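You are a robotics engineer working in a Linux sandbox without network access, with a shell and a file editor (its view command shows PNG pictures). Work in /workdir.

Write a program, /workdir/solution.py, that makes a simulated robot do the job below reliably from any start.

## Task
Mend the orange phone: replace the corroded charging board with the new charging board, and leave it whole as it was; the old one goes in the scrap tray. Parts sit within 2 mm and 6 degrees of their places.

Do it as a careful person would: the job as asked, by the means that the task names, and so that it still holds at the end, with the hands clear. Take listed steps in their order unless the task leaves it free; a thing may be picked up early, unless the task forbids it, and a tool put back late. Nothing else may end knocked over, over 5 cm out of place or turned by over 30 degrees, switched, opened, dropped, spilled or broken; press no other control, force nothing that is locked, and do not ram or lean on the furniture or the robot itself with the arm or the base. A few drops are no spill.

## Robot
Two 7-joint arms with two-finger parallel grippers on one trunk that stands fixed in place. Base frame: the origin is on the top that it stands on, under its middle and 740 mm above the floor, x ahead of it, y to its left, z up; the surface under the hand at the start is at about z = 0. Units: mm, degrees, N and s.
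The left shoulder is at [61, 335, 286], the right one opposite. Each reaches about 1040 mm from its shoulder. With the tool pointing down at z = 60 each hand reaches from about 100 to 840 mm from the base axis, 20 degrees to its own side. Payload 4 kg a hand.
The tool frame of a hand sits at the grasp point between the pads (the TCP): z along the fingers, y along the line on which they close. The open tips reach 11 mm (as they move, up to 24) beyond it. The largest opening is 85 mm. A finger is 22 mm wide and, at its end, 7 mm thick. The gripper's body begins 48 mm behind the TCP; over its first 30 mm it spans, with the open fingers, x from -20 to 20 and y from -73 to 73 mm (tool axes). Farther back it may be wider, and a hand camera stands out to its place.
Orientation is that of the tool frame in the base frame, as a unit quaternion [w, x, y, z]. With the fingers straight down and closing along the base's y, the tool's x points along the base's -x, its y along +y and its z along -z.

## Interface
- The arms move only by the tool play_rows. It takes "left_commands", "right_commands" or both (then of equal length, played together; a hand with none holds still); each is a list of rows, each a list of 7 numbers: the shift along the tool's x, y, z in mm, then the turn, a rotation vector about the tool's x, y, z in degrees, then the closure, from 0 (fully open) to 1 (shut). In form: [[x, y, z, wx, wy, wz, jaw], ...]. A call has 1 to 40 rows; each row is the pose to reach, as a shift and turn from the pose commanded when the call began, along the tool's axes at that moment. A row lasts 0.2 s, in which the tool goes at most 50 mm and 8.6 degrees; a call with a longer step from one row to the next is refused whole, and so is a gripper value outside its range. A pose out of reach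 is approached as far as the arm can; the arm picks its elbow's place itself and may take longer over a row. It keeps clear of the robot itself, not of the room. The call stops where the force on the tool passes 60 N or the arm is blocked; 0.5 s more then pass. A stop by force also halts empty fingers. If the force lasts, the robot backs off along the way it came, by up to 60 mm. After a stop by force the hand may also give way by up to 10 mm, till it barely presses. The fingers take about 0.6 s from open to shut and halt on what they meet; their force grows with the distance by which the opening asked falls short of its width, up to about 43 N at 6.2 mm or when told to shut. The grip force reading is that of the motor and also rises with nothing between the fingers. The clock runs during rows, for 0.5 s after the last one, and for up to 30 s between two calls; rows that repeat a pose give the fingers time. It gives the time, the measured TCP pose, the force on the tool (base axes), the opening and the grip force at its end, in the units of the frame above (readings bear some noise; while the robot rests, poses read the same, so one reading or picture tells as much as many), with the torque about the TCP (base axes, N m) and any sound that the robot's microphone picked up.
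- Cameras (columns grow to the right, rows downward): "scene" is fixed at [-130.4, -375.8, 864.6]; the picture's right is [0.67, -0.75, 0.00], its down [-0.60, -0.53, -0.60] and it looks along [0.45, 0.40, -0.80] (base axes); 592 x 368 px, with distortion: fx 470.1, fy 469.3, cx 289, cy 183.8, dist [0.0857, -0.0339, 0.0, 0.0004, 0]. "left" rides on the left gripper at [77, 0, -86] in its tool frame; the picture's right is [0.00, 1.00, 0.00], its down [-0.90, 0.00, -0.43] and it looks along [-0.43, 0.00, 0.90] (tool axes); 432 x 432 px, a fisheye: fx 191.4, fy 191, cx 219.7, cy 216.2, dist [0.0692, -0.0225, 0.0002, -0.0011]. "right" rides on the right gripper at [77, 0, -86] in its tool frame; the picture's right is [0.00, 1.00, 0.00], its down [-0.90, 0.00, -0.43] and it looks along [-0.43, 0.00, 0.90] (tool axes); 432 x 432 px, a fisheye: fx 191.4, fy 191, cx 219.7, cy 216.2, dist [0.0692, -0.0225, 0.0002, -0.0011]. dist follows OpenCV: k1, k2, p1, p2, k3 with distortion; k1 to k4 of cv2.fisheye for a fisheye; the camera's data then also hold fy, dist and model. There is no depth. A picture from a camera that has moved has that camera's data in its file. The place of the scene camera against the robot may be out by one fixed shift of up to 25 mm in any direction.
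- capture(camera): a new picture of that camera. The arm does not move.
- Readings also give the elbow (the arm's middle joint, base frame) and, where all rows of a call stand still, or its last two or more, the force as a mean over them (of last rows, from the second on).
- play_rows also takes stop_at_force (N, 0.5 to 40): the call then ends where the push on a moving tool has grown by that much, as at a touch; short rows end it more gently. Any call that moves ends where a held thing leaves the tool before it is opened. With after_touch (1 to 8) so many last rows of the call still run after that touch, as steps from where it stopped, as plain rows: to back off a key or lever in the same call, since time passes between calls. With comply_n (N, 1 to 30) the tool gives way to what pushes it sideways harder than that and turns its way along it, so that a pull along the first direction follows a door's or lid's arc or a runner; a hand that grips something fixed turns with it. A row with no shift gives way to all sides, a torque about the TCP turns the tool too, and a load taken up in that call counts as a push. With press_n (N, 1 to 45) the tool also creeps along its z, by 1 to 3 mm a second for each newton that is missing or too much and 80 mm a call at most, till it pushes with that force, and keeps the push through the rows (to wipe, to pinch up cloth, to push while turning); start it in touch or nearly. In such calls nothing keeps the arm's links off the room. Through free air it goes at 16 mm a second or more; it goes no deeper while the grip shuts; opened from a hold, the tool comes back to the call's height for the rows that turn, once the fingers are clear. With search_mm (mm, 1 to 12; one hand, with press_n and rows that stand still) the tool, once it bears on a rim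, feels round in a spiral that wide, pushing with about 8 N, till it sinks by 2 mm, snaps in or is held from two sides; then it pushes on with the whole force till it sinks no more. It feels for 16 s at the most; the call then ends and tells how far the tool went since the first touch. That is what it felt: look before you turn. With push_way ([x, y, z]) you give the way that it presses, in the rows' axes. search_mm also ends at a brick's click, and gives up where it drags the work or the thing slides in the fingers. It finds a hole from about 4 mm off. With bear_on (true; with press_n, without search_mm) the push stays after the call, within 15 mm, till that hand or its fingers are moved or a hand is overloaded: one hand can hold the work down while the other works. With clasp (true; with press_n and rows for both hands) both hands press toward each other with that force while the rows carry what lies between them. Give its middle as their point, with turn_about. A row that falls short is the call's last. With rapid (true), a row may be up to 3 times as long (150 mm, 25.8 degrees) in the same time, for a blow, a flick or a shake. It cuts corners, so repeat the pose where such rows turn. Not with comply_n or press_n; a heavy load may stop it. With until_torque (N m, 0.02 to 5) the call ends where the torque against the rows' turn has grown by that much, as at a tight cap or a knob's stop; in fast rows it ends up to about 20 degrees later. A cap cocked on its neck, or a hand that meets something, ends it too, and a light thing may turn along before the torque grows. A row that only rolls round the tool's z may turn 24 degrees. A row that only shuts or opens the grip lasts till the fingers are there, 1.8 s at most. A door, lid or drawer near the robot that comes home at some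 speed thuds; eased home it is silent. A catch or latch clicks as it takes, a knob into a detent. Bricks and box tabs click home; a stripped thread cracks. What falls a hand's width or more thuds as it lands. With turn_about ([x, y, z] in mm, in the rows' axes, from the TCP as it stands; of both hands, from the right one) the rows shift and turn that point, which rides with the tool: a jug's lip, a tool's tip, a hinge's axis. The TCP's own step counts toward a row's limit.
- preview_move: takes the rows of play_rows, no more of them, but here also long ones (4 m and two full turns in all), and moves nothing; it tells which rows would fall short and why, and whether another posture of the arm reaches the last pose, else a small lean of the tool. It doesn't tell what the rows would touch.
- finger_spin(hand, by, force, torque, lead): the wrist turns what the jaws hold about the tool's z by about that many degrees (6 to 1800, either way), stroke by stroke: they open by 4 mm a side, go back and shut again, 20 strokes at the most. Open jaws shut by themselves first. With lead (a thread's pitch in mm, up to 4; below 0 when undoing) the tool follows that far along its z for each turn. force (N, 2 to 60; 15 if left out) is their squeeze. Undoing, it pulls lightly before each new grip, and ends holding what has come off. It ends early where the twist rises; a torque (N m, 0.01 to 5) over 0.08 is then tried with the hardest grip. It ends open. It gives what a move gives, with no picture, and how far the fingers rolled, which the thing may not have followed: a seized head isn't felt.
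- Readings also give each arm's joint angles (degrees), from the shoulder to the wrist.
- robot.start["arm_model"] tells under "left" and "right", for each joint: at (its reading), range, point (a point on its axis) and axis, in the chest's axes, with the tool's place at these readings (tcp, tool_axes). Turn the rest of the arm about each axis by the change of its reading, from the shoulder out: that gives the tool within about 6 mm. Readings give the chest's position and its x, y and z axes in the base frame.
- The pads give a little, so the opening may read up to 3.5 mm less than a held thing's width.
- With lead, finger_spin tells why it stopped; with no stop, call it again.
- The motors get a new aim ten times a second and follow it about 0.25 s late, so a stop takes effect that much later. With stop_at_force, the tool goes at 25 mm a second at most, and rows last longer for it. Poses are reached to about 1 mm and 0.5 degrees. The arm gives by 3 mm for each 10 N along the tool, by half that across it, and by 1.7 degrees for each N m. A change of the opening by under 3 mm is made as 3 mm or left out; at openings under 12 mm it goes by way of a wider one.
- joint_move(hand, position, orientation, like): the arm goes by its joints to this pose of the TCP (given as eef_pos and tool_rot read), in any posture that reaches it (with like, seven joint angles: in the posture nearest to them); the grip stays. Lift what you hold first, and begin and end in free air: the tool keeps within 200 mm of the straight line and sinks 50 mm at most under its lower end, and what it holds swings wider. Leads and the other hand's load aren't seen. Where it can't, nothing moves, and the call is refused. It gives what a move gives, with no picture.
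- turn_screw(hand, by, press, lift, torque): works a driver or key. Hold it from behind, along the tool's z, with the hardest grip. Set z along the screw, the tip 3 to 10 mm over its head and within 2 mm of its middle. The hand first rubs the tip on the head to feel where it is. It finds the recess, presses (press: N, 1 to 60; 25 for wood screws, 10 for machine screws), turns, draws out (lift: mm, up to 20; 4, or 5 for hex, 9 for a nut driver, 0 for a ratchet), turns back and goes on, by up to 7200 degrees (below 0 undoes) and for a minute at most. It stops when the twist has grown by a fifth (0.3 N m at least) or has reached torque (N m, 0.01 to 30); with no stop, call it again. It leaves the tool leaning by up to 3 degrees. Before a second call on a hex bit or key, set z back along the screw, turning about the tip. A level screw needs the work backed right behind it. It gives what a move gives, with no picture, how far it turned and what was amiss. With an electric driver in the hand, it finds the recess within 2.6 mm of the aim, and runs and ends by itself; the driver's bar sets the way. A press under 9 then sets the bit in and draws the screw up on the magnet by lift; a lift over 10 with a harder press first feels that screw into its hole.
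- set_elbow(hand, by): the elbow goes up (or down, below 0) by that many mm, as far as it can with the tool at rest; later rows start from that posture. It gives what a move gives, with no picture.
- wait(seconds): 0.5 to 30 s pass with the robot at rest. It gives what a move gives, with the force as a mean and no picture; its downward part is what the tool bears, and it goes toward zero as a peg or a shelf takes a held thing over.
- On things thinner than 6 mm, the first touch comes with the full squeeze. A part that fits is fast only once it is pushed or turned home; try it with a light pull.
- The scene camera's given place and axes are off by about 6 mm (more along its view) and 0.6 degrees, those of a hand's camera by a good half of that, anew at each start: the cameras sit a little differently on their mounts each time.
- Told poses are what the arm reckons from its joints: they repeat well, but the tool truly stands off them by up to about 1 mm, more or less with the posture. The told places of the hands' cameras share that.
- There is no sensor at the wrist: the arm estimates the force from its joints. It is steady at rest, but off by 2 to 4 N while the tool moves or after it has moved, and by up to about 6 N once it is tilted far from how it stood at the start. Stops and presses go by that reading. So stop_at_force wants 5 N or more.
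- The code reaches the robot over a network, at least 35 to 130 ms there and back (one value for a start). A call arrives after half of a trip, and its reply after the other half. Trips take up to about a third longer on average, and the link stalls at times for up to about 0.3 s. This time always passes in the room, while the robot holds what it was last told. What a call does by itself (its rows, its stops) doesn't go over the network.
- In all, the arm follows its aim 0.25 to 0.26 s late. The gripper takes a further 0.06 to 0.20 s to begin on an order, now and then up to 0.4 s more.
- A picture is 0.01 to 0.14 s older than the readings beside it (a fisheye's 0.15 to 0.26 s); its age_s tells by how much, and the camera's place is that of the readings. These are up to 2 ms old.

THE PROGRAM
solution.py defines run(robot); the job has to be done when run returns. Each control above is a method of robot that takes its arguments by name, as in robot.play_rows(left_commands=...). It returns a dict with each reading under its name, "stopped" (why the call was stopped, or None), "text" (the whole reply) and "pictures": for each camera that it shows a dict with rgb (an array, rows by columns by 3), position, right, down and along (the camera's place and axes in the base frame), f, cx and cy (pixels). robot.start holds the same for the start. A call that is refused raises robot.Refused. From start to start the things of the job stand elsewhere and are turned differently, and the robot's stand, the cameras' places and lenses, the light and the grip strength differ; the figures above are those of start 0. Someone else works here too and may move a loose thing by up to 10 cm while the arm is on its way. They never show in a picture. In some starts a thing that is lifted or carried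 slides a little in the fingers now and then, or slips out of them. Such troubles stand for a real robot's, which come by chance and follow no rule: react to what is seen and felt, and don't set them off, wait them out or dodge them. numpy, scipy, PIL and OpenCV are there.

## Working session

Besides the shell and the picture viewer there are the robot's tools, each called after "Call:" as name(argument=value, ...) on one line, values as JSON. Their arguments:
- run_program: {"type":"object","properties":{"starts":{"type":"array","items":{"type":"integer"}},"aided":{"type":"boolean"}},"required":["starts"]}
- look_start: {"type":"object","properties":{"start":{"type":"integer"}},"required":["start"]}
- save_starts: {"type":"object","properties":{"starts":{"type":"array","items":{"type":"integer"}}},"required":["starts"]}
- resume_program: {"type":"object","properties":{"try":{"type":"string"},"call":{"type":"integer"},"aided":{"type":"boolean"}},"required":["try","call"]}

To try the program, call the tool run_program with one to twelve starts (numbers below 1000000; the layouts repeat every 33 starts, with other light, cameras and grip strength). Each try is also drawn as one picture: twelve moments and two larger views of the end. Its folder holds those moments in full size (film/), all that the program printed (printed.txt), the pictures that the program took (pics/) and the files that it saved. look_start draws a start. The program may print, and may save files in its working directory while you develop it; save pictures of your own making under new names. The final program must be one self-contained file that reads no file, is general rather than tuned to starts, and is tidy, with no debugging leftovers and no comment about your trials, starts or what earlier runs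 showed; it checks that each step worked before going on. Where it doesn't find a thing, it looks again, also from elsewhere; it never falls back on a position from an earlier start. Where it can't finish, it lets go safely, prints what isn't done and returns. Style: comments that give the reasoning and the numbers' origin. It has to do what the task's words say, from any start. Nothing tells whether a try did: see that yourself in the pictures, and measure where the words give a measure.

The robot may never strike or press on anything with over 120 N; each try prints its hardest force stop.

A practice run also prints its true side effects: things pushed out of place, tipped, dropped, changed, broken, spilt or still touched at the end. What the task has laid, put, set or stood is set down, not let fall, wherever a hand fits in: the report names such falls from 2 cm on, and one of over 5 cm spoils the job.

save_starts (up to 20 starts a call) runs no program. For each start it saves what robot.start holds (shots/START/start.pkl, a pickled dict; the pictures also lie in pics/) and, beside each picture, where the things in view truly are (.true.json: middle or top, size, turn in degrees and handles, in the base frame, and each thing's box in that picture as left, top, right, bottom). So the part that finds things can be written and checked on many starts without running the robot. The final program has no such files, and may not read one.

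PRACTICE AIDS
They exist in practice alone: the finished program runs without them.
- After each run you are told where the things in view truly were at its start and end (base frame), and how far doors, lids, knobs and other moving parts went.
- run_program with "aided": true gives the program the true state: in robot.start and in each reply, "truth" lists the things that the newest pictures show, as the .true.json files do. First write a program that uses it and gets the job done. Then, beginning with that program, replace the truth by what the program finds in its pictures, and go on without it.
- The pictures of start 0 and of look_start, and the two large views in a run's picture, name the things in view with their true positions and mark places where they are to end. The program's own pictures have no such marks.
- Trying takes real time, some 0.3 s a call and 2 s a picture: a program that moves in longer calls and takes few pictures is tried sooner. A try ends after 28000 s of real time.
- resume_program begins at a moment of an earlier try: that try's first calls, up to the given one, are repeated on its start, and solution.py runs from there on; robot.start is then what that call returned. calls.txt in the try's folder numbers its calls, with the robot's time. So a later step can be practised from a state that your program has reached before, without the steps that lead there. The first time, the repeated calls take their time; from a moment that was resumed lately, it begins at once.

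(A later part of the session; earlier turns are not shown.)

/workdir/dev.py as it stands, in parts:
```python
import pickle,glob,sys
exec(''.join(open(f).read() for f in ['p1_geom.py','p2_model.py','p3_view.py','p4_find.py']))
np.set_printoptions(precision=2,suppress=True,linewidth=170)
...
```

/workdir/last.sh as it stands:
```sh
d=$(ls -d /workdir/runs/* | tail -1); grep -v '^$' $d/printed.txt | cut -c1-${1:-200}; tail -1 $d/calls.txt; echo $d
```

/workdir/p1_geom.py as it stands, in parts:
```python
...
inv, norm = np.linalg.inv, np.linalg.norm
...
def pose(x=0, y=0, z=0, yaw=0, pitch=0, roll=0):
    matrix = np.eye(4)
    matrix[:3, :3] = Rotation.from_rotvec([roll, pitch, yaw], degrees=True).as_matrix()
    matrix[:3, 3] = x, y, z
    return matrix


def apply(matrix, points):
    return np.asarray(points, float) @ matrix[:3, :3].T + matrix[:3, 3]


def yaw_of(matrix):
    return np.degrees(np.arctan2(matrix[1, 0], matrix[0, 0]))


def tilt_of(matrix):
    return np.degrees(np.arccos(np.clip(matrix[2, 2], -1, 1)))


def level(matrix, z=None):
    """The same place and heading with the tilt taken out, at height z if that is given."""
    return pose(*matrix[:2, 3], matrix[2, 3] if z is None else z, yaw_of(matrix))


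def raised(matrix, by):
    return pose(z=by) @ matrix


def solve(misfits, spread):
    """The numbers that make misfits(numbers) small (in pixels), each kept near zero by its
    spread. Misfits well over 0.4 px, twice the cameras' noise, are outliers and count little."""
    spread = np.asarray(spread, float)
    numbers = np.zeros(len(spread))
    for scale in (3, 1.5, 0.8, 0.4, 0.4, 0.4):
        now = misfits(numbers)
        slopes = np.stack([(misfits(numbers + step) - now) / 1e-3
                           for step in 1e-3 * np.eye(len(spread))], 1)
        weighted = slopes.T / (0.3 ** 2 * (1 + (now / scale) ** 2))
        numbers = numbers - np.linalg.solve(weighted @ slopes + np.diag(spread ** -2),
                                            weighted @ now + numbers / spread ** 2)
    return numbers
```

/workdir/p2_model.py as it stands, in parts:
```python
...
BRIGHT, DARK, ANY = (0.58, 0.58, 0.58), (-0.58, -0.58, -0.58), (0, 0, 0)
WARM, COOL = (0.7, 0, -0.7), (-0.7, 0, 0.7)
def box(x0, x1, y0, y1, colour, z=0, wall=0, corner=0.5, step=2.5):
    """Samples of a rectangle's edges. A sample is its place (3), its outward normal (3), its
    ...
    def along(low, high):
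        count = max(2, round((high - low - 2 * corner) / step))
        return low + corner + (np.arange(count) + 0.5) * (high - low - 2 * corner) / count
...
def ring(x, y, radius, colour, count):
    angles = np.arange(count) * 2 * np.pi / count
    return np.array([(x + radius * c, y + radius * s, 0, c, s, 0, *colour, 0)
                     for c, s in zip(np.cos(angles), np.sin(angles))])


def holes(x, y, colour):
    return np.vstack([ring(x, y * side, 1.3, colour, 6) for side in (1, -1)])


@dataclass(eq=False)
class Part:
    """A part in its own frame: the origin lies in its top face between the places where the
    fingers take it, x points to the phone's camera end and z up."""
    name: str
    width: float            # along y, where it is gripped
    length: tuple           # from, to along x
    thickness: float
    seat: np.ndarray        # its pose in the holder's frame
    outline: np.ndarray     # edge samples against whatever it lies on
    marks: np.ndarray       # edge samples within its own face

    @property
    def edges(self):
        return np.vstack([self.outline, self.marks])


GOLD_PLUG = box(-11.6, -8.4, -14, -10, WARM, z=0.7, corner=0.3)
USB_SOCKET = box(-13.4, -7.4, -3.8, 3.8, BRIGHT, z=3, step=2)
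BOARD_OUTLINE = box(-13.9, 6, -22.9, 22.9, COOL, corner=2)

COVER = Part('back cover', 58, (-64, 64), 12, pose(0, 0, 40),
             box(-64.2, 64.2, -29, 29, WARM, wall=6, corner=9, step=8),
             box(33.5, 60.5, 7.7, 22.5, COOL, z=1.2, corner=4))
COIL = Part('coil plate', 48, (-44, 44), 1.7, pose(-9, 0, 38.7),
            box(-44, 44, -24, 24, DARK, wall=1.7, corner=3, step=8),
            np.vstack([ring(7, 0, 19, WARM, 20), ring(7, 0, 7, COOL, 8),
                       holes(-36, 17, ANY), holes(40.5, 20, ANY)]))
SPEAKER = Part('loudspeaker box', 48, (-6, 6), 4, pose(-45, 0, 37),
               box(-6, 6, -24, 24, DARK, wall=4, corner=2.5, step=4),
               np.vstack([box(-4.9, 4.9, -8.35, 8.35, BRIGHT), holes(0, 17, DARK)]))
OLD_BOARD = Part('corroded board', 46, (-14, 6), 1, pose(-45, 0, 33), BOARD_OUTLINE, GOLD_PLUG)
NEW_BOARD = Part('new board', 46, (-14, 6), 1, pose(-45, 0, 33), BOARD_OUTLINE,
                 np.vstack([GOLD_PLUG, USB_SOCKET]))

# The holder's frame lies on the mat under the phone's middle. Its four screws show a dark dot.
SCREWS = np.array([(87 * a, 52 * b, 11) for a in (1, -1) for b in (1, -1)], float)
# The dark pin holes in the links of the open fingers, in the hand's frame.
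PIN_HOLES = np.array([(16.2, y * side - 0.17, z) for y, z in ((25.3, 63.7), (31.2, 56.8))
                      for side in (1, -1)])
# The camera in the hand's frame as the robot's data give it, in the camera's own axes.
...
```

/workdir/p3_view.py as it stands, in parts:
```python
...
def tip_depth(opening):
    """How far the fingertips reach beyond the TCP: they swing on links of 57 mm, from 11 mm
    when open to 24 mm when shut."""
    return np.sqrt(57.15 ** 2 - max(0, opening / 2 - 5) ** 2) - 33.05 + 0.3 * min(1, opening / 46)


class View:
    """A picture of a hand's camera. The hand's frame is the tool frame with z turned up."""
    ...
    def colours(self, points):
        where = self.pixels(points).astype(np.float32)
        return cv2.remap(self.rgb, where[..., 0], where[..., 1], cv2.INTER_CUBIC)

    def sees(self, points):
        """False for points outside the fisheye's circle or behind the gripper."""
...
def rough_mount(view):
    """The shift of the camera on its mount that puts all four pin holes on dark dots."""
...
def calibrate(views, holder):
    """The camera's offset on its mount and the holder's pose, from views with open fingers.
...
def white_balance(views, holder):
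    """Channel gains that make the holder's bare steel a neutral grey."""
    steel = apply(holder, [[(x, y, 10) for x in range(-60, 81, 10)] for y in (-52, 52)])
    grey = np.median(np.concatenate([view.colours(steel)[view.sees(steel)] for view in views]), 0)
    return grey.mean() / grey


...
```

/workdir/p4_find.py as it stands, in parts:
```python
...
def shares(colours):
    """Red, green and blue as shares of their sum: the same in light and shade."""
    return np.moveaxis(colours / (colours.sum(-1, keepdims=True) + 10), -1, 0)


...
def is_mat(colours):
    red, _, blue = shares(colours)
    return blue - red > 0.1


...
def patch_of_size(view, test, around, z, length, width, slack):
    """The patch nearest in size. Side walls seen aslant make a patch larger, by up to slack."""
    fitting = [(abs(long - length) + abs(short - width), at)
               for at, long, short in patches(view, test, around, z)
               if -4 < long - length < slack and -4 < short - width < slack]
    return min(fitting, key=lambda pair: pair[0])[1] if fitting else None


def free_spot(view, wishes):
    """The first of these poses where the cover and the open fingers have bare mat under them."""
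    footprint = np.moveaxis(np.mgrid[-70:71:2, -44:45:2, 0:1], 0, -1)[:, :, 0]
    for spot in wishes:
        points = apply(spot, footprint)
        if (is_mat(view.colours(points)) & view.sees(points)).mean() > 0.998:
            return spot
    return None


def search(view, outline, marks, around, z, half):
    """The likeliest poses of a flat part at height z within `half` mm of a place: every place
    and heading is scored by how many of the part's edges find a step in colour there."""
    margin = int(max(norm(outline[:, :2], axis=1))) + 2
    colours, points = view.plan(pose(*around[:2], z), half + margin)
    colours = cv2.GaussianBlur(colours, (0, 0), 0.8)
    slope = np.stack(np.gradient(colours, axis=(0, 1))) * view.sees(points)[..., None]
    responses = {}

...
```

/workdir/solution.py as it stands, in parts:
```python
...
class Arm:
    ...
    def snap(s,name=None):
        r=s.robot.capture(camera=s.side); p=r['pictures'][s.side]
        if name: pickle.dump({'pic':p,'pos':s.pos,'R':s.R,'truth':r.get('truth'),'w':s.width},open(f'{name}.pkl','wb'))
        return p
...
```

```bash
cd /workdir && python - <<'E'
import re
s=open('p1_geom.py').read()
s=s.replace('''def solve(misfits''','''def gap(start, end):
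    """The shift and the turn (a rotation vector) from one pose to another, in base axes."""
    turn = Rotation.from_matrix(end[:3, :3] @ start[:3, :3].T).as_rotvec(degrees=True)
    return end[:3, 3] - start[:3, 3], turn


def moved(matrix, shift, turn):
    result = pose(*matrix[:3, 3] + shift)
    result[:3, :3] = pose(0, 0, 0, *turn[::-1])[:3, :3] @ matrix[:3, :3]
    return result


def line(start, end, step):
    """Poses from one pose to another, at most `step` mm apart and 8 degrees (8.6 are allowed)."""
    shift, turn = gap(start, end)
    count = int(max(norm(shift) / step, norm(turn) / 8)) + 1
    return [moved(start, shift * k / count, turn * k / count) for k in range(1, count + 1)]


def grid(x0, x1, y0, y1, z, step):
    x, y = np.meshgrid(np.linspace(x0, x1, round((x1 - x0) / step) + 1),
                       np.linspace(y0, y1, round((y1 - y0) / step) + 1))
    return np.stack([x, y, 0 * x + z], -1)


def within(frame, half_x, half_y, points):
    """Which points lie over a rectangle that is centred on a frame."""
    return (np.abs(apply(inv(level(frame)), points)[..., :2]) < [half_x, half_y]).all(-1)


def solve(misfits''')
open('p1_geom.py','w').write(s)

s=open('p2_model.py').read()
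i=s.index('@dataclass'); j=s.index("# The holder's frame")
s=s[:i]+'''@dataclass(eq=False)
class Part:
    """A part in its own frame: the origin lies in its top face between the places where the
    fingers take it, x points to the phone's camera end and z up."""
    name: str
    width: float            # along y, where it is gripped
    length: tuple           # from, to along x
    thickness: float
    seat: np.ndarray        # its pose in the holder's frame
    outline: np.ndarray     # edge samples against whatever it lies on
    marks: np.ndarray       # edge samples within its own face
    depth: float            # how far below its top face the fingertips take it
    depth_in_phone: float
    play: float             # how much wider than it the fingers open

    @property
    def edges(self):
        return np.vstack([self.outline, self.marks])


GOLD_PLUG = box(-11.6, -8.4, -14, -10, WARM, z=0.7, corner=0.3, step=1.5)
SOCKET = (-13.4, -7.4, -3.8, 3.8)     # the USB socket, 3 mm high
BOARD_OUTLINE = box(-14, 6, -23, 23, ANY, wall=1, corner=2, step=3.5)

# The depths keep the fingertips above the lip of the phone's body (29.8 mm over the mat), and
# at the loudspeaker box above the board, which would else come along. A board lies just inside
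# that lip, so for it the fingers open only so far that they come down on the lip, not beside it.
COVER = Part('back cover', 58, (-64, 64), 12, pose(0, 0, 40),
             box(-64.2, 64.2, -29, 29, WARM, wall=6, corner=9, step=8),
             box(33.5, 60.5, 7.7, 22.5, COOL, z=1.2, corner=4),
             depth=8, depth_in_phone=8, play=10)
COIL = Part('coil plate', 48, (-44, 44), 1.7, pose(-9, 0, 38.7),
            box(-44, 44, -24, 24, DARK, wall=1.7, corner=3, step=8),
            np.vstack([ring(7, 0, 19, WARM, 20), ring(7, 0, 7, COOL, 8),
                       holes(-36, 17, ANY), holes(40.5, 20, ANY)]),
            depth=7.5, depth_in_phone=7.5, play=7)
SPEAKER = Part('loudspeaker box', 48, (-6, 6), 4, pose(-45, 0, 37),
               box(-6, 6, -24, 24, DARK, wall=4, corner=2.5, step=4),
               np.vstack([box(-4.9, 4.9, -8.35, 8.35, BRIGHT), holes(0, 17, DARK)]),
               depth=6.3, depth_in_phone=3.8, play=7)
OLD_BOARD = Part('corroded board', 46, (-14, 6), 1, pose(-45, 0, 33), BOARD_OUTLINE, GOLD_PLUG,
                 depth=5.5, depth_in_phone=5.5, play=4)
NEW_BOARD = Part('new board', 46, (-14, 6), 1, pose(-45, 0, 33), BOARD_OUTLINE,
                 np.vstack([GOLD_PLUG, box(*SOCKET, BRIGHT, z=3, step=1.5)]),
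                 depth=5.5, depth_in_phone=5.5, play=4)
BOARDS = (OLD_BOARD, NEW_BOARD)

# Heights over the mat: the tops of the foam rests, of the tray's floor and rim, and of the
# pins in the phone that the inner parts slip over.
REST_TOP, TRAY_FLOOR, TRAY_RIM, PIN_TOP = 13, 4, 24, 38.5

'''+s[j:]
open('p2_model.py','w').write(s)

s=open('p4_find.py').read()
i=s.index('def free_spot'); j=s.index('def search')
s=s[:i]+'''def is_bare(view, spot):
    """Whether the cover would have nothing but mat under it there, with 4 mm to spare."""
    points = apply(spot, grid(-68, 68, -33, 33, 0, 2))
    return (is_mat(view.colours(points)) & view.sees(points)).mean() > 0.995


def board_kind(view, at):
    """Which board lies face up there, if any. Both are blue; the new one's socket is evenly
    bright (its grey scatters by 5 % at most), the corroded one's is stained (by 12 % or more)."""
    red, _, blue = shares(view.colours(apply(at, grid(-4, 3, -12, 12, 0, 4))))
    if np.median(blue - red) < 0.02:
        return None
    socket = view.colours(apply(at, grid(-12, -9, -2.5, 2.5, 3, 1.3))).mean(-1)
    return NEW_BOARD if socket.std() < 0.085 * socket.mean() else OLD_BOARD


'''+s[j:]
open('p4_find.py','w').write(s)
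E
cat > p5_arm.py <<'E'


# ------------------------------------------------------------------ one arm

class Trouble(Exception):
    """A step didn't work; the message tells what was seen or felt."""


FLIP = np.diag([1, -1, -1, 1])      # between the tool's frame and the hand's


class Arm:
    """An arm that is moved by poses of its hand in the base frame."""

    def __init__(self, robot, side):
        self.robot, self.side = robot, side
        self.sign = 1 if side == 'left' else -1
        self.jaw, self.heard, self.at_work = 0, '', False
        self.mount, self.balance = np.zeros(6), np.ones(3)
        self.holder = None      # the phone's holder as this arm's camera and joints have it
        self.grasp = None       # the held part's pose in the hand's frame
        self.read(robot.start)

    def read(self, reply):
        w, x, y, z = reply[f'{self.side}_tool_rot']
        tool = pose(*reply[f'{self.side}_eef_pos'])
        tool[:3, :3] = Rotation.from_quat([x, y, z, w]).as_matrix()
        self.hand = tool @ FLIP
        self.force = reply[f'{self.side}_force']
        self.opening = reply[f'{self.side}_grip_width']
        self.heard += str(reply.get('heard') or '')

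    def play(self, goals, **options):
        """Plays a row for each pose. Returns whether a touch that was asked for ended it."""
        rows = []
        for goal in goals:
            step = FLIP @ inv(self.hand) @ goal @ FLIP
            rows.append(np.r_[np.concatenate(gap(pose(), step)), self.jaw].tolist())
        reply = self.robot.play_rows(**{f'{self.side}_commands': rows}, **options)
        self.read(reply)
        if reply['stopped'] and 'as much as was asked' not in reply['stopped']:
            raise Trouble(reply['stopped'])
        return bool(reply['stopped'])

    def move(self, *goals, step=40):
        """Goes through these poses in straight lines and comes to rest."""
        rows = [row for start, end in zip((self.hand, *goals), goals)
                for row in line(start, end, step)]
        rows.append(goals[-1])
        for first in range(0, len(rows), 40):
            self.play(rows[first:first + 40])

    def settle(self, goal):
        """Comes within 0.35 mm and 0.3 degrees of a pose. The arm ignores corrections under
        about 1 mm or 0.5 degrees, so each is made by way of a small detour."""
        for gain in [0.7, 0.5] + 13 * [0.4]:
            shift, turn = gap(self.hand, goal)
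            askew = abs(turn[2]) > 0.3 or norm(turn[:2]) > 0.55
            if norm(shift[:2]) < 0.35 and abs(shift[2]) < 1 and not askew:
                return
            if norm(shift) > 3 or norm(turn) > 2:
                self.move(goal, step=10)
            else:
                aim = moved(self.hand, gain * shift, gain * turn * askew)
                self.play([aim @ pose(z=2.2, yaw=1.2 * askew), aim, aim])
        if norm(gap(self.hand, goal)[0]) > 1.5:
            raise Trouble('the hand does not get there')

    def feel(self, by, force=5):
        """Goes up (or down, below 0) along the fingers at 5 mm a second till something
        resists, and returns whether it did. 5 N is just over the force reading's error."""
        rows = line(self.hand, self.hand @ pose(z=by), 1)
        return any(self.play(rows[first:first + 40], stop_at_force=force)
                   for first in range(0, len(rows), 40))

    def open(self, width):
        self.jaw = float(np.clip(1 - width / 85, 0, 1))
        self.play([self.hand] * 2)

    def pinch(self, width):
        """Closes to 3 mm under a thing's width, about half the full squeeze, in steps just over
        the smallest that the fingers make: at one go they would hit a thin part with all of it."""
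        for opening in np.arange(width - 3, self.opening - 2.9, 3.3)[::-1]:
            self.open(opening)

    def rise(self, z=70):
        """Goes straight up. From 70 mm on, the fingertips clear everything on the mat."""
        self.move(level(self.hand, max(z, self.hand[2, 3])), step=15)

    def look(self, *goals):
        """A picture, after going through these poses."""
        if goals:
            self.move(*goals)
        picture = self.robot.capture(camera=self.side)['pictures'][self.side]
        return View(picture, self.hand, self.opening, self.mount, self.balance)

    def swing(self, goal, posture):
        x, y, z, w = Rotation.from_matrix((goal @ FLIP)[:3, :3]).as_quat()
        reply = self.robot.joint_move(hand=self.side, position=goal[:3, 3].tolist(),
                                      orientation=[w, x, y, z], like=posture)
        self.read(reply)
        if reply['stopped']:
            raise Trouble(reply['stopped'])

    def enter(self):
        """Swings in high over the work, with the camera on the far side of the hand: from
        there it looks back between the fingers, and nothing juts toward the robot's mast."""
        self.swing(pose(220, 60 * self.sign, 250), [60, 10, 0, 110, 0, 60, -60])
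        self.at_work = True

    def park(self):
        """Goes to its own side, out of the other arm's way and above the leaflet (265 mm)."""
        if self.at_work:
            self.rise()
            self.move(pose(220, 60 * self.sign, 250))
        else:
            self.move(level(self.hand, 340), pose(400, 330 * self.sign, 340, yaw_of(self.hand)))
        self.swing(pose(380, 330 * self.sign, 330, -90 * self.sign), [0, 0, 0, 100, 0, 80, 90])
        self.at_work = False
E
cat > p6_job.py <<'E'


# ------------------------------------------------------------------ the job

# Places of the hand from which its camera, 240 mm up, overlooks the mat piece by piece.
LOOKOUTS = [pose(x, y, 150) for x, y in ((140, 0), (130, -150), (130, 160), (200, -190), (200, 190))]


def over(at):
    """The hand's pose for a close look at a part, which then shows between the fingertips."""
    return level(at, max(70, at[2, 3] + 40))


class Job:
    def __init__(self, robot):
        self.left, self.right = Arm(robot, 'left'), Arm(robot, 'right')
        self.holder = None
        self.places = {}        # where each part was last seen or let go
        self.rests = {}         # where each part can lie with its edges free for the fingers
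        self.tray = None

    # -------------------------------------------------------------- getting to work

    def call(self, arm):
        """Brings an arm over the work, which has room for one only."""
        if arm.at_work:
            return
        for other in (self.left, self.right):
            if other.at_work or self.holder is None:
                other.park()
        arm.enter()
        if arm.holder is None:
            self.survey(arm)

    def survey(self, arm):
        """Measures the arm's camera and the holder against each other, from three places."""
        arm.open(85)
        if self.holder is None:
            arm.mount = rough_mount(arm.look())
            self.holder = self.spot(arm, 'the phone', pose(220), lambda view: patch_of_size(
                view, is_orange, view.hand[:2, 3], 40, 128, 58, slack=14))
        for side in (0, 20, -20):
            guess = level(self.holder, 0)
            views = [arm.look(guess @ pose(x, side, z)) for x, z in ((-50, 170), (-50, 80), (0, 75))]
            result = calibrate(views, guess)
            if result:
                arm.mount, arm.holder = result
                arm.balance, self.holder = white_balance(views, arm.holder), arm.holder
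                for part in (COVER, COIL, SPEAKER) if arm is self.right else (OLD_BOARD,):
                    self.places[part] = arm.holder @ part.seat
                return
        raise Trouble("the screws of the phone's holder can't be made out")

    # -------------------------------------------------------------- looking

    @staticmethod
    def spot(arm, name, near, finder):
        """What finder makes of a picture from where the hand is, or else from the lookouts,
        beginning with those nearest to a place."""
        found = finder(arm.look())
        for lookout in sorted(LOOKOUTS, key=lambda at: norm(at[:2, 3] - near[:2, 3])):
            if found is None:
                found = finder(arm.look(level(arm.hand, max(arm.hand[2, 3], 100)), lookout))
        if found is None:
            raise Trouble(f"{name} can't be found")
        return found

    def locate(self, arm, part):
        """The part's pose as a picture from right over it shows it now."""
        last = self.places.get(part)
        at = None if last is None else self.confirm(arm, part, last)
        if at is None:
            at = self.spot(arm, part.name, arm.hand, lambda view: self.hunt(arm, part, view))
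        self.places[part] = at
        return at

    def confirm(self, arm, part, guess):
        """The pose of a part that lies within 3 mm of the guess and as high, else None."""
        view = arm.look(over(arm.hand @ pose(z=-40)), over(guess))
        # In the phone the rims of the body and the battery would pass for a part's outline.
        in_phone = part is not COVER and within(arm.holder, 64, 29, guess[:3, 3])
        at, score = fit([view], part.marks if in_phone else part.edges, guess,
                        [2, 2, 0.01, 3, 0.01, 0.01])
        known = part not in BOARDS or board_kind(view, at) is part
        return at if known and score > 0.55 and norm(gap(guess, at)[0]) < 3 else None

    def hunt(self, arm, part, view):
        """Searches a picture for a part and takes a close look at what resembles it."""
        rough = []
        for z in (8, 34):
            for _, at in search(view, part.outline, part.marks, view.hand[:2, 3], z, 150):
                at, score = fit([view], part.edges, at, [3, 3, 8, 8, 5, 5])
                if score > 0.45 and (part not in BOARDS or board_kind(view, at) is part):
                    rough.append((score, at))
        tried = []
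        for _, at in sorted(rough, key=lambda pair: -pair[0]):
            if len(tried) < 2 and all(norm(at[:2, 3] - other[:2, 3]) > 30 for other in tried):
                tried.append(at)
                at = self.examine(arm, part, at)
                if at is not None:
                    return at
        return None

    def examine(self, arm, part, guess):
        """A part's pose at any height and tilt, from two close pictures 50 mm apart."""
        above = level(guess, 80)
        views = [arm.look(pose(y=-50 * np.sign(above[1, 3])) @ above), arm.look(above)]
        fits = [fit(views, part.edges, at, [3, 3, 8, 8, 8, 8], reach=4) for z in (3, 15, 27, 39)
                for _, at in search(views[1], part.outline, part.marks, guess[:2, 3], z, 30)[:2]]
        at, score = max(fits, key=lambda pair: pair[1])
        if score < 0.5 or (part in BOARDS and board_kind(views[1], at) is not part):
            return None
        # The pictures give heights to about 1 mm; what is known to lie under it gives them better.
        for z in (REST_TOP + part.thickness, part.seat[2, 3], part.thickness):
            if abs(at[2, 3] - z) < 2.5 and tilt_of(at) < 6:
                return fit(views, part.edges, level(at, z), [2, 2, 0.01, 3, 0.01, 0.01])[0]
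        return at

    def find_rest(self, arm, part):
        """Where to lay a part aside: the cover on bare mat beside the parts board, the others
        on the foam rest of their size, turned as it is or across it."""
        if part is COVER:
            wishes = [pose(x, y, 0, 90) for y in (165, 185, 145, 205) for x in (54, 48, 42)]
            arm.move(level(arm.hand, 100), LOOKOUTS[2])
            spot = self.spot(arm, 'room for the cover', wishes[0], lambda view: next(
                (wish for wish in wishes if is_bare(view, wish)), None))
        else:
            size = (60, 26) if part is COIL else (26, 12)
            arm.move(level(arm.hand, 100), LOOKOUTS[2])
            spot = self.spot(arm, 'a foam rest', arm.hand, lambda view: patch_of_size(
                view, is_pink, view.hand[:2, 3], REST_TOP, *size, slack=9))
            spot = pose(*spot[:3, 3], (yaw_of(spot) + 45) % 90 - 45)
        return raised(spot, part.thickness)

    def find_tray(self, arm):
        return self.spot(arm, 'the scrap tray', arm.hand, lambda view: patch_of_size(
            view, is_red, view.hand[:2, 3], TRAY_RIM, 120, 90, slack=30))

    @staticmethod
    def seated(arm, part, at):
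        """The pins and the body's lip leave a part 1.1 to 1.8 mm of play."""
        shift, turn = gap(arm.holder @ part.seat, at)
        return np.abs(shift).max() < 1.8 and norm(turn) < 4

    def rested(self, arm, part, at):
        """Whether a part lies level on a foam rest or, being the cover, on the mat."""
        z = part.thickness + (0 if part is COVER else REST_TOP)
        return abs(at[2, 3] - z) < 1 and tilt_of(at) < 1 and not within(arm.holder, 93, 59, at[:3, 3])

    # -------------------------------------------------------------- handling

    def pick(self, arm, part, at):
        """Grips a part by its two side edges and lifts it clear."""
        seated = self.seated(arm, part, at)
        depth = part.depth_in_phone if seated else part.depth
        tips = tip_depth(part.width)
        arm.open(part.width + part.play)
        arm.settle(at @ pose(z=tips + 4))
        arm.feel(apply(inv(arm.hand), at[:3, 3])[2] + tips - depth)
        if apply(inv(arm.hand), at[:3, 3])[2] + tips < 2.3:
            raise Trouble('the fingers stop too high to take it')
        arm.heard = ''
        if part is COVER:       # its clips may take more of a pull than a light pinch holds
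            arm.open(0)
        else:
            arm.pinch(part.width)
        if abs(arm.opening - part.width) > 1:
            raise Trouble(f'the fingers closed to {arm.opening} mm')
        x, _, z = apply(inv(arm.hand), at[:3, 3])
        arm.grasp = pose(x, 0, z)
        if part is not OLD_BOARD:
            self.gauge(arm, part, [1.5, 0.2, 0.1, 0.4, 0.2, 0.2])
        if seated and part is not COVER and arm.feel(9, force=8):
            raise Trouble("it doesn't come off the pins")
        arm.move(arm.hand @ pose(z=12 if seated and part is COVER else 3), step=3)

    @staticmethod
    def gauge(arm, part, spread):
        """Measures how the part sits between the fingers."""
        view = arm.look()
        at, score = fit([view], part.marks, arm.hand @ arm.grasp, spread, reach=4)
        if score < 0.4:
            raise Trouble("it isn't seen between the fingers")
        arm.grasp = inv(arm.hand) @ at

    def carry(self, arm, part, goal):
        """Takes the held part to over a pose, slowly and no higher than the things on the way
        ask for: should it slip, it falls a short way and stays near."""
        lowest = min(-tip_depth(arm.opening), arm.grasp[2, 3] - part.thickness - 3)
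        half = part.width / 2 + 20      # the fingers thicken toward their links
        load = grid(min(part.length[0], -11) - 6, max(part.length[1], 11) + 6, -half, half, 0, 6)
        # The phone with the holder's jaws and knob; then the tray. Parts on rests reach 17 mm.
        obstacles = [(arm.holder @ pose(-10), 85, 29, 39)]
        if self.tray is not None:
            obstacles.append((self.tray, 62, 47, TRAY_RIM))
        path = [level(arm.hand, 0), *line(level(arm.hand, 0), level(goal @ inv(arm.grasp), 0), 10)]
        tops = [max([17] + [top for *area, top in obstacles if within(*area, apply(at, load)).any()])
                for at in path]
        arm.move(*[raised(at, max(tops[max(0, k - 1):k + 2]) + 4 - lowest)
                   for k, at in enumerate(path)], step=12)

    def release(self, arm, part):
        self.places[part], arm.grasp = arm.hand @ arm.grasp, None
        arm.open(arm.opening + 7)
        arm.rise()

    def set_down(self, arm, part, goal):
        """Lets the part go once it or the fingertips touch what it is to lie on."""
        self.carry(arm, part, goal)
        if not arm.feel(goal[2, 3] - (arm.hand @ arm.grasp)[2, 3] - 4):
            raise Trouble('nothing is felt where it was to lie')
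        self.release(arm, part)
        self.places[part] = level(self.places[part], goal[2, 3])

    def insert(self, arm, part):
        """Lowers the held part onto its pins. Where it stops on top of them, it is lifted,
        measured anew and tried a little to each side."""
        seat = arm.holder @ part.seat
        self.carry(arm, part, seat)
        for x, y in ((0, 0), (0, 0), (1.2, 0), (-1.2, 0), (0, 1.2), (0, -1.2)):
            # A part that slides in the fingers goes down; one picture can't tell that from a shift.
            self.gauge(arm, part, [0.3, 0.15, 4, 0.3, 0.5, 0.2])
            hover = level(seat @ pose(x, y) @ inv(arm.grasp), arm.hand[2, 3])
            arm.settle(hover)
            touched = arm.feel(seat[2, 3] - (arm.hand @ arm.grasp)[2, 3] - 3)
            if not touched:
                raise Trouble('nothing is felt in the phone')
            if (arm.hand @ arm.grasp)[2, 3] < seat[2, 3] + 3.8:
                self.release(arm, part)
                self.places[part] = seat
                return
            arm.move(hover, step=4)
        self.set_down(arm, part, self.rests[part])

    def let_go(self, arm, part):
        """Frees the hand after trouble; a part that it still holds is set down where it is."""
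        if arm.grasp is not None:
            if arm.opening > 85 * (1 - arm.jaw) + 1.5 and arm.opening > 5:
                arm.feel(-60)
            self.release(arm, part)
        else:
            arm.open(max(arm.opening, part.width + part.play))
            arm.rise()

    def bring(self, arm, part, arrived, deliver):
        """Looks at a part, and takes it on until the look shows it where it belongs."""
        trouble = "it doesn't stay where it is put"
        for _ in range(7):
            at = self.locate(arm, part)
            if arrived(at):
                return
            try:
                self.pick(arm, part, at)
                deliver(at)
            except Trouble as error:
                trouble = error
                print(f'{part.name}: {trouble}')
                self.let_go(arm, part)
        raise Trouble(trouble)

    # -------------------------------------------------------------- the steps

    def take_out(self, arm, part):
        self.rests[part] = self.find_rest(arm, part)
        self.bring(arm, part, lambda at: self.rested(arm, part, at),
                   lambda at: self.set_down(arm, part, self.rests[part]))

    def scrap(self, arm, part):
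        def deliver(_):
            self.carry(arm, part, self.tray)
            self.tray = self.find_tray(arm)
            self.set_down(arm, part, pose(*self.tray[:2, 3], TRAY_FLOOR + part.thickness))
        arm.move(LOOKOUTS[1])
        self.tray = self.find_tray(arm)
        self.bring(arm, part, lambda at: within(self.tray, 56, 41, at[:3, 3]) and at[2, 3] < 20,
                   deliver)

    def put_in(self, arm, part):
        def deliver(at):
            if self.rested(arm, part, at):
                self.rests[part] = at
                self.insert(arm, part)
            else:
                self.set_down(arm, part, self.rests[part])
        self.bring(arm, part, lambda at: self.seated(arm, part, at), deliver)

    def press_home(self, arm, part):
        """Presses on the cover's middle with shut fingers, some 5 N more with each 2 mm that
        the arm gives, till the clips snap. Push fits take 45 N at most."""
        arm.open(0)
        arm.move(arm.holder @ part.seat @ pose(z=tip_depth(0) + 6))
        if not arm.feel(-9):
            raise Trouble("the cover isn't felt")
        for _ in range(14):
            if 'snap' not in arm.heard and arm.force[2] < 50:
                arm.move(arm.hand @ pose(z=-2), step=1.1)
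        arm.move(arm.hand @ pose(z=45), step=10)
        arm.open(85)
        if 'snap' not in arm.heard or not self.seated(arm, part, self.locate(arm, part)):
            raise Trouble("the cover's clips don't snap in")


def run(robot):
    job = Job(robot)
    steps = [('take off', job.take_out, job.right, COVER),
             ('take out', job.take_out, job.right, COIL),
             ('take out', job.take_out, job.right, SPEAKER),
             ('scrap', job.scrap, job.left, OLD_BOARD),
             ('put in', job.put_in, job.left, NEW_BOARD),
             ('put back', job.put_in, job.right, SPEAKER),
             ('put back', job.put_in, job.right, COIL),
             ('put back', job.put_in, job.right, COVER),
             ('press home', job.press_home, job.right, COVER)]
    try:
        while steps:
            _, step, arm, part = steps[0]
            job.call(arm)
            step(arm, part)
            steps.pop(0)
        print('The phone is mended.')
    except (Trouble, robot.Refused) as trouble:
        print(f'Stopped: {trouble}. Not done: '
              + ', '.join(f'{words} the {part.name}' for words, _, _, part in steps))
        job.let_go(arm, part)
    if arm.at_work:
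        arm.park()
E
cat > devhook.py <<'E'


# ---- DEV HOOK
import pickle as _pk, sys as _sys, traceback as _tb
np.set_printoptions(precision=1, suppress=True, linewidth=200)
_N = {COVER: 'orange back cover', COIL: 'coil', SPEAKER: 'speaker', OLD_BOARD: 'corroded charging board', NEW_BOARD: 'new charging board'}
_S = dict(n=0, clock=0, truth=None, calls=0)
def _six(T): return np.r_[T[:3, 3], Rotation.from_matrix(T[:3, :3]).as_rotvec(degrees=True)[::-1]]
def _log(*a): print(f"[{_S['calls']} {_S['clock']:.0f}]", *a)
class _Robot:
    def __init__(s, r): s.r = r; s.start = r.start; s.Refused = r.Refused
    def __getattr__(s, k):
        def f(**kw):
            r = getattr(s.r, k)(**kw); _S['calls'] += 1; _S['clock'] = r.get('clock', _S['clock'])
            if k == 'capture': _S['truth'] = r.get('truth')
            if r.get('heard'): _log('HEARD', r['heard'])
            return r
        return f
_look = Arm.look
def _look2(self, *g):
    v = _look(self, *g); _S['n'] += 1; who = _sys._getframe(1).f_code.co_name
    _pk.dump(dict(pic=v.picture, hand=v.hand, w=v.opening, mount=self.mount, balance=self.balance, holder=self.holder, grasp=self.grasp, truth=_S['truth']), open(f"{_S['n']:03}_{who.strip('<>')}.pkl", 'wb'))
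    return v
Arm.look = _look2
_fit = fit
def fit(views, edges, guess, spread, reach=3):
    at, sc = _fit(views, edges, guess, spread, reach); who = _sys._getframe(1).f_code.co_name
    if who in ('confirm', 'gauge'): _log(f"   {who} #{_S['n']} score {sc:.2f} d", _six(inv(guess) @ at))
    return at, sc
def _wrap(cls, name, after=None):
    f = getattr(cls, name)
    def g(self, *a, **k):
        r = f(self, *a, **k); after(self, r, *a); return r
    setattr(cls, name, g)
_wrap(Arm, 'feel', lambda s, r, by, *a: _log(f'   feel {by:.1f} {r}', _six(s.hand)[:4], 'F', np.array(s.force)))
_wrap(Job, 'locate', lambda s, r, arm, part: _log('LOC', part.name, _six(r), 'seat' if s.seated(arm, part, r) else '', _six(inv(arm.holder @ part.seat) @ r)[:4] if s.seated(arm, part, r) else ''))
_wrap(Job, 'examine', lambda s, r, arm, part, g: _log(f"   examine #{_S['n']}", part.name, _six(g), None if r is None else _six(r)))
_wrap(Job, 'pick', lambda s, r, arm, part, at: _log('PICK', part.name, _six(arm.grasp), 'w', arm.opening, 'depth', round(arm.grasp[2, 3] + tip_depth(part.width), 1)))
_wrap(Job, 'survey', lambda s, r, arm: _log('SURVEY', arm.side, _six(arm.holder), arm.mount))
_wrap(Job, 'find_rest', lambda s, r, arm, part: _log('REST', part.name, _six(r)[:4]))
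_wrap(Job, 'find_tray', lambda s, r, arm: _log('TRAY', _six(r)[:4]))
_run = run
def run(robot):
    try: _run(_Robot(robot))
    except Exception: print(_tb.format_exc())
    _log('END'); print('\n' * 3000)
E
cat > mk.sh <<'E'
cd /workdir; cat p1_geom.py p2_model.py p3_view.py p4_find.py p5_arm.py p6_job.py devhook.py > solution.py; python -m pyflakes solution.py 2>/dev/null; python -c "import solution"
E
sh mk.sh
```

```text
(no output)
```

Call:
run_program(starts=[3], aided=true)

```text
start 3: the program ran to its end; ended at 387 s after 233 calls; force stops 0; side effects: none; picture: runs/019_start3/film.png
truly, at the start (base frame, mm): new charging board middle [76.0, -189.0, 15.0], turned -72.0 degrees; phone body middle [187.0, -40.0, 31.0], turned -90.0 degrees; orange back cover middle [187.0, -40.0, 34.0], turned -90.0 degrees; scrap tray top [237.0, -215.0, 4.0], turned -90.0 degrees; leaflet middle [483.0, -155.0, 133.0], turned -103.0 degrees; scrap tray middle [237.0, -215.0, 12.0], turned -90.0 degrees; parts board middle [177.0, 145.0, 7.0], turned -90.0 degrees
truly, at the end (base frame, mm): rugged phone battery middle [184.0, -40.0, 32.0], turned -90.0 degrees; new charging board middle [138.0, -40.0, 34.0], turned -90.0 degrees; loudspeaker box middle [142.0, -40.0, 35.0], turned -90.0 degrees; coil plate middle [178.0, -40.0, 38.0], turned -90.0 degrees; phone body middle [187.0, -40.0, 31.0], turned -90.0 degrees; orange back cover middle [187.0, -40.0, 34.0], turned -90.0 degrees; corroded charging board middle [234.0, -216.0, 6.0], turned -90.0 degrees; scrap tray top [237.0, -215.0, 4.0], turned -90.0 degrees; leaflet middle [483.0, -155.0, 133.0], turned -103.0 degrees; scrap tray middle [237.0, -215.0, 12.0], turned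 -90.0 degrees; parts board middle [177.0, 145.0, 7.0], turned -90.0 degrees
```

```bash
cd /workdir && sh last.sh
```

```text
[14 30] SURVEY right [187.2 -40.5  -0.1   0.    0.    0. ] [-0.   0.2 -0.8  0.1 -0.  -0.4]
[16 32] REST back cover [ 54. 165.  12.  90.]
[18 35]    confirm #7 score 0.90 d [-0.4  0.4 -0.  -0.1  0.  -0. ]
[18 35] LOC back cover [186.7 -40.1  39.9  -0.1   0.   -0. ] seat [-0.4  0.4 -0.  -0.1]
[21 39]    feel -12.2 True [186.6 -39.8  59.    0. ] F [ 1.1 -0.8  0.4]
back cover: the fingers stop too high to take it
[25 42]    confirm #8 score 0.97 d [ 0.  -0.3 -0.  -0.1 -0.  -0. ]
[25 42] LOC back cover [186.8 -40.4  39.9  -0.2  -0.   -0. ] seat [-0.4  0.1 -0.  -0.2]
[31 51]    feel -12.4 False [186.7 -40.5  50.3  -0.1] F [-0.5 -0.9 -0.9]
[33 53]    gauge #9 score 1.00 d [ 0.3 -0.1 -0.1 -0.1  0.1 -0.1]
[34 55] HEARD pop
[34 55] PICK back cover [  0.4  -0.1 -10.5  -0.1   0.1  -0.1] w 58.1 depth 8.6
[36 67]    feel -27.0 True [ 53.1 164.5  24.6  89.8] F [ 1.2  0.6 -1.2]
[40 71]    confirm #10 score 1.00 d [ 0.2  0.9 -0.   0.5 -0.  -0. ]
[40 71] LOC back cover [ 52.3 165.1  12.   90.3  -0.    0. ]  
[42 74] REST coil plate [177.7 109.9  14.7   0. ]
[44 77]    confirm #12 score 0.96 d [-0.3  0.   0.  -0.1  0.   0. ]
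[44 77] LOC coil plate [177.9 -40.5  38.6  -0.1   0.    0. ] seat [-0.3  0.   0.  -0.1]
[49 84]    feel -11.5 True [178.1 -40.5  57.   -0.1] F [ 0.3 -1.6 -2.4]
[53 87]    gauge #13 score 0.98 d [-0.2 -0.   0.  -0.3 -0.1 -0. ]
[54 90]    feel 9.0 False [177.9 -40.4  66.5   0.5] F [-1.4  0.6 -1.3]
[55 91] PICK coil plate [ -0.3  -0.  -18.4  -0.3  -0.1  -0. ] w 48.0 depth 2.7
[57 99]    feel -14.0 True [178.7 109.6  32.7  -0.1] F [ 0.3 -0.7 -1.6]
[61 103]    confirm #14 score 0.80 d [ 0.1  0.2  0.   0.3 -0.   0. ]
[61 103] LOC coil plate [178.4 109.7  14.7  -0.1  -0.    0. ]  
[63 104] REST loudspeaker box [147.8 188.9  17.    0. ]
[65 107]    confirm #16 score 1.00 d [ 0.2 -0.2 -0.  -0.   0.  -0. ]
[65 107] LOC loudspeaker box [142.3 -40.7  36.9  -0.    0.   -0. ] seat [ 0.2 -0.2 -0.  -0. ]
[68 112]    feel -8.0 False [142.  -40.9  54.6  -0.1] F [-0.3  1.6 -1.4]
[72 115]    gauge #17 score 1.00 d [-0.8 -0.1  0.   0.1  0.   0. ]
[73 117]    feel 9.0 False [142.2 -41.1  63.4  -0.1] F [ 0.2 -0.6 -2.9]
[74 118] PICK loudspeaker box [ -0.6  -0.1 -17.7   0.1   0.    0. ] w 48.0 depth 3.5
[76 128]    feel -15.3 True [148.2 189.4  35.1  -0.1] F [ 0.4 -1.6 -1.5]
[80 132]    confirm #18 score 0.84 d [-0.2  0.1 -0.   0.  -0.  -0. ]
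[80 132] LOC loudspeaker box [147.4 189.5  17.   -0.   -0.   -0. ]  
[91 158] SURVEY left [187.1 -40.1  -0.    0.1   0.    0. ] [ 1.2  1.7 -2.4  0.2  0.4  0.6]
[93 160] TRAY [ 237.3 -214.5   24.   -90. ]
[95 162]    confirm #23 score 1.00 d [-0.7 -0.6  0.   0.   0.  -0. ]
[95 162] LOC corroded board [141.4 -40.7  33.    0.1   0.   -0. ] seat [-0.7 -0.6  0.   0. ]
[99 168]    feel -9.7 False [141.2 -40.6  50.3   0.1] F [-0.4  1.5  3.6]
[102 174]    feel 9.0 False [141.7 -40.5  58.1   0. ] F [ 0.6  0.7 -0.1]
[103 175] PICK corroded board [  0.3   0.  -18.2   0.    0.    0. ] w 46.0 depth 3.3
[107 184] TRAY [ 237.8 -215.4   24.   -90. ]
[109 194]    feel -30.8 True [ 237.7 -215.7   25.8   -0.1] F [0.4 1.3 0.6]
[113 198]    confirm #26 score 0.79 d [-0.6  0.1 -0.   0.7 -0.   0. ]
[113 198] LOC corroded board [ 237.4 -215.6    5.     0.6   -0.     0. ]  
[118 202]    examine #29 new board [ 230.  -199.9  -10.4    5.     2.6  -12.5] None
[124 209]    examine #32 new board [  86.3 -188.7   22.5   13.3   -5.5    1.9] [  78.5 -188.3   14.    17.8   -0.    -0. ]
[124 209] LOC new board [  78.5 -188.3   14.    17.8   -0.    -0. ]  
[129 217]    feel -9.2 False [  78.7 -188.1   30.2   17.7] F [-0.3  0.9  1. ]
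[132 220]    gauge #33 score 1.00 d [ 0.4  0.1  0.  -0.3 -0.  -0.1]
[133 221] PICK new board [  0.1   0.1 -16.2  -0.3  -0.   -0.1] w 46.0 depth 5.3
[135 225]    gauge #34 score 1.00 d [ 0.  -0.2  0.2  0.   0.1 -0. ]
[138 232]    feel -18.5 True [141.6 -39.8  51.5   0.3] F [0.  0.9 0.6]
[142 235]    confirm #35 score 1.00 d [ 0.3  0.5 -0.   1.4 -0.   0. ]
[142 235] LOC new board [142.4 -39.6  33.    1.4  -0.    0. ] seat [ 0.3  0.5 -0.   1.4]
[148 258]    confirm #36 score 0.95 d [-0.3  0.2 -0.   0.1 -0.  -0. ]
[148 258] LOC loudspeaker box [147.1 189.8  17.    0.1  -0.   -0. ]  
[156 269]    feel -10.5 True [146.8 189.3  33.8   0.3] F [-0.3 -2.1 -1. ]
[160 272]    gauge #37 score 1.00 d [ 0.4 -0.1 -0.   0.1 -0.   0. ]
[161 273] PICK loudspeaker box [  0.4  -0.1 -16.9   0.1  -0.    0. ] w 48.0 depth 4.2
[163 280]    gauge #38 score 1.00 d [ 0.  -0.   0.2 -0.   0.2 -0. ]
[169 290]    feel -16.1 True [141.6 -40.4  53.7   0. ] F [ 1.1 -0.9 -1.8]
[173 293]    confirm #39 score 1.00 d [-0.2  0.1  0.  -0.4  0.   0. ]
[173 293] LOC loudspeaker box [141.9 -40.4  36.9  -0.4   0.    0. ] seat [-0.2  0.1  0.  -0.4]
[175 295]    confirm #40 score 0.77 d [ 0.1 -0.3  0.  -0.   0.  -0. ]
[175 295] LOC coil plate [178.6 109.4  14.7  -0.1   0.   -0. ]  
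[178 301]    feel -11.4 False [179.4 110.1  28.8   0. ] F [ 1.3  2.5 -0.5]
[182 304]    gauge #41 score 0.85 d [-0.1 -0.   0.   0.   0.3  0. ]
[183 305] PICK coil plate [ -1.   -0.  -14.1   0.    0.3   0. ] w 48.0 depth 7.1
[185 309]    gauge #42 score 0.81 d [ 0.1  0.   0.2 -0.4  0.4 -0. ]
[189 316]    feel -15.6 True [178.9 -40.8  52.8   0.2] F [ 0.5 -1.2 -0.5]
[193 320]    confirm #43 score 0.96 d [-0.3  0.1 -0.   0.2 -0.  -0. ]
[193 320] LOC coil plate [177.9 -40.4  38.6   0.2  -0.   -0. ] seat [-0.3  0.1 -0.   0.2]
[195 324]    confirm #44 score 0.96 d [ 0.1 -0.3 -0.  -0.1 -0.  -0. ]
[195 324] LOC back cover [ 52.5 165.2  12.   90.2  -0.    0. ]  
[207 341]    feel -12.5 False [ 52.4 165.3  22.7  90. ] F [-0.6 -1.1 -1.1]
[209 342]    gauge #45 score 1.00 d [-0.2 -0.  -0.1  0.2  0.1 -0.1]
[210 344] PICK back cover [ -0.3  -0.  -11.    0.2   0.1  -0.1] w 58.1 depth 8.2
[212 350]    gauge #46 score 1.00 d [-0.2  0.  -1.4  0.1 -0.2  0. ]
[215 357]    feel -18.7 True [187.4 -40.2  52.3  -0.1] F [ 1.8 -1.3  0.8]
[219 361]    confirm #47 score 0.95 d [-0.4  0.2  0.  -0.   0.  -0. ]
[219 361] LOC back cover [186.7 -40.3  39.9   0.    0.   -0. ] seat [-0.4  0.2  0.  -0. ]
[222 366]    feel -9.0 True [186.7 -40.9  65.5  -0.1] F [ 0.7 -0.9  0.7]
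[226 371] HEARD snap
[230 375]    confirm #48 score 0.95 d [-0.  -0.2 -0.  -0.   0.  -0. ]
[230 375] LOC back cover [186.7 -40.5  39.9  -0.    0.   -0. ] seat [-0.5 -0.   0.  -0.1]
The phone is mended.
[233 386] END
233 386.5 s joint_move
/workdir/runs/019_start3
```

View /workdir/runs/019_start3/film.png

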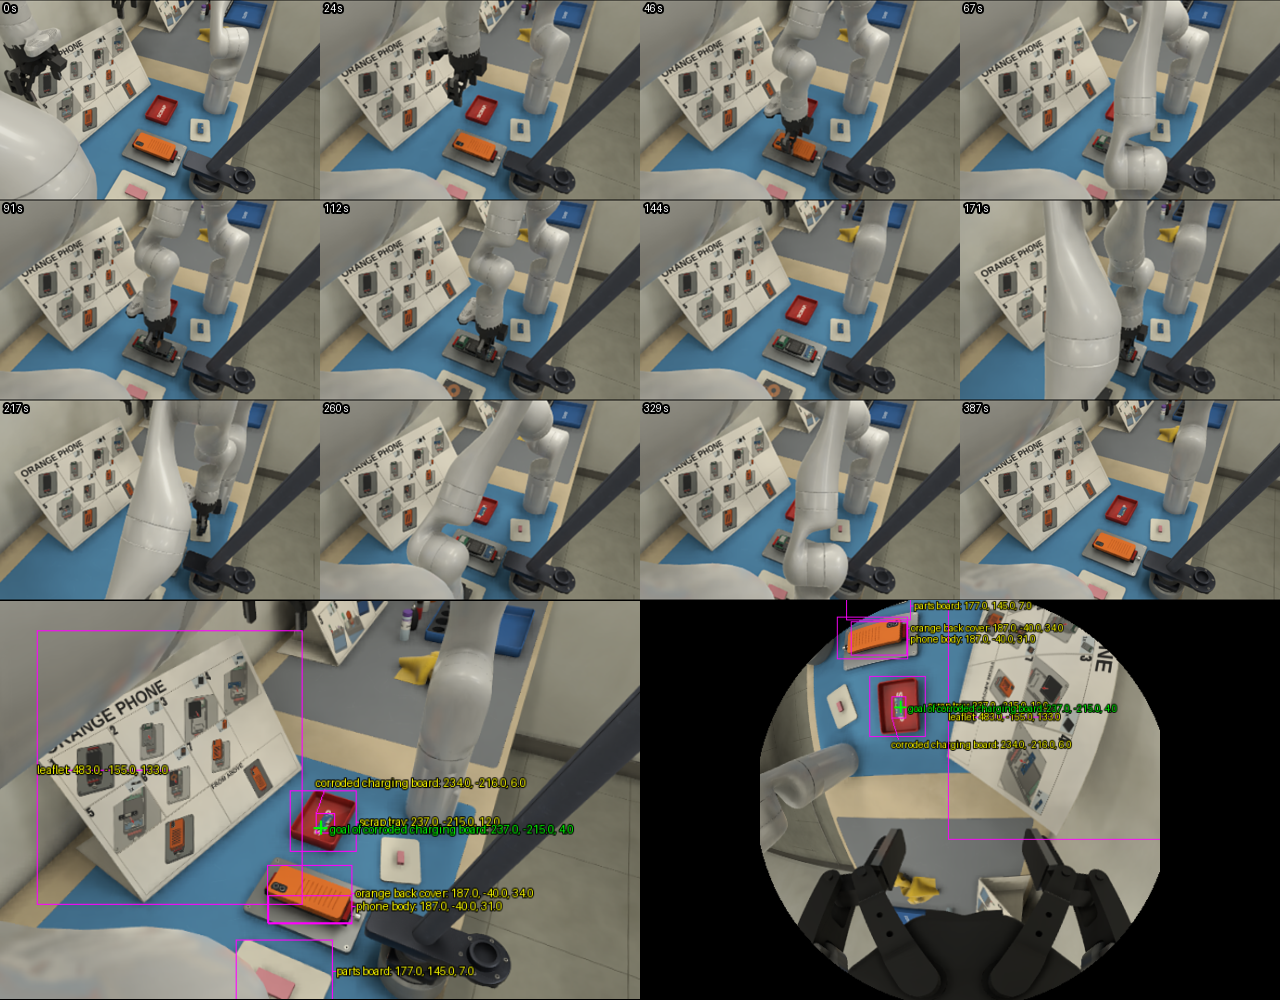

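```bash
cd /workdir && cat > x1.py <<'E'
def run(robot):
    a=Arm(robot,'right'); a.open(55)
    for step,f in [(0.94,5),(1,5),(2,5),(1,7),(3,7)]:
        res=[]
        for k in range(12):
            g=pose(187-4*k,-40+12*k,100); a.move(raised(g,17)); a.settle(g); z=a.hand[2,3]
            n=round(12/step); t=a.play([a.hand@pose(z=-step*i) for i in range(1,n+1)],stop_at_force=f)
            res.append((round(z-a.hand[2,3]-n*step,1), int(t), a.force[2]))
        print(step,f,[r for r in res if r[1]], [float(r[0]) for r in res if not r[1]])
    print('\n'*3000)
E
cat p1_geom.py p2_model.py p3_view.py p4_find.py p5_arm.py x1.py > solution.py
```

```text
(no output)
```

Call:
resume_program(try="019_start3", call=17)

```text
start 3: the program ran to its end; ended at 476 s after 314 calls; force stops 0; side effects: none; picture: runs/020_start3/film.png
truly, at the start (base frame, mm): new charging board middle [76.0, -189.0, 15.0], turned -72.0 degrees; phone body middle [187.0, -40.0, 31.0], turned -90.0 degrees; orange back cover middle [187.0, -40.0, 34.0], turned -90.0 degrees; scrap tray top [237.0, -215.0, 4.0], turned -90.0 degrees; leaflet middle [483.0, -155.0, 133.0], turned -103.0 degrees; scrap tray middle [237.0, -215.0, 12.0], turned -90.0 degrees; parts board middle [177.0, 145.0, 7.0], turned -90.0 degrees
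truly, at the end (base frame, mm): new charging board middle [76.0, -189.0, 15.0], turned -72.0 degrees; phone body middle [187.0, -40.0, 31.0], turned -90.0 degrees; orange back cover middle [187.0, -40.0, 34.0], turned -90.0 degrees; scrap tray top [237.0, -215.0, 4.0], turned -90.0 degrees; parts board middle [177.0, 145.0, 7.0], turned -90.0 degrees; parts board middle [76.0, -189.0, 7.0], turned -72.0 degrees; scrap tray middle [237.0, -215.0, 12.0], turned -90.0 degrees; leaflet middle [483.0, -155.0, 133.0], turned -103.0 degrees
```

```bash
cd /workdir && sh last.sh 400
```

```text
0.94 5 [] [-0.2, 0.6, 0.2, -0.3, -0.2, -0.5, -0.1, -0.2, 0.6, 0.4, -0.0, -0.2]
1 5 [] [0.2, -0.1, 0.2, 0.8, -0.2, 0.1, 0.2, 0.3, -0.4, -0.5, 0.1, -0.5]
2 5 [(np.float64(-5.1), 1, -2.4)] [1.1, 1.0, 0.3, 0.1, -0.1, -0.4, -0.4, 0.2, 0.3, 0.6, -0.4]
1 7 [] [-0.4, 0.2, -0.4, 0.4, 0.3, 0.4, 0.0, 0.5, 0.1, -0.1, 0.6, 0.1]
3 7 [] [0.5, 0.6, 0.3, -0.4, 0.1, 0.1, 0.5, 0.9, 0.8, 0.4, 0.4, 0.2]
331 476.4 s play_rows
/workdir/runs/020_start3
```

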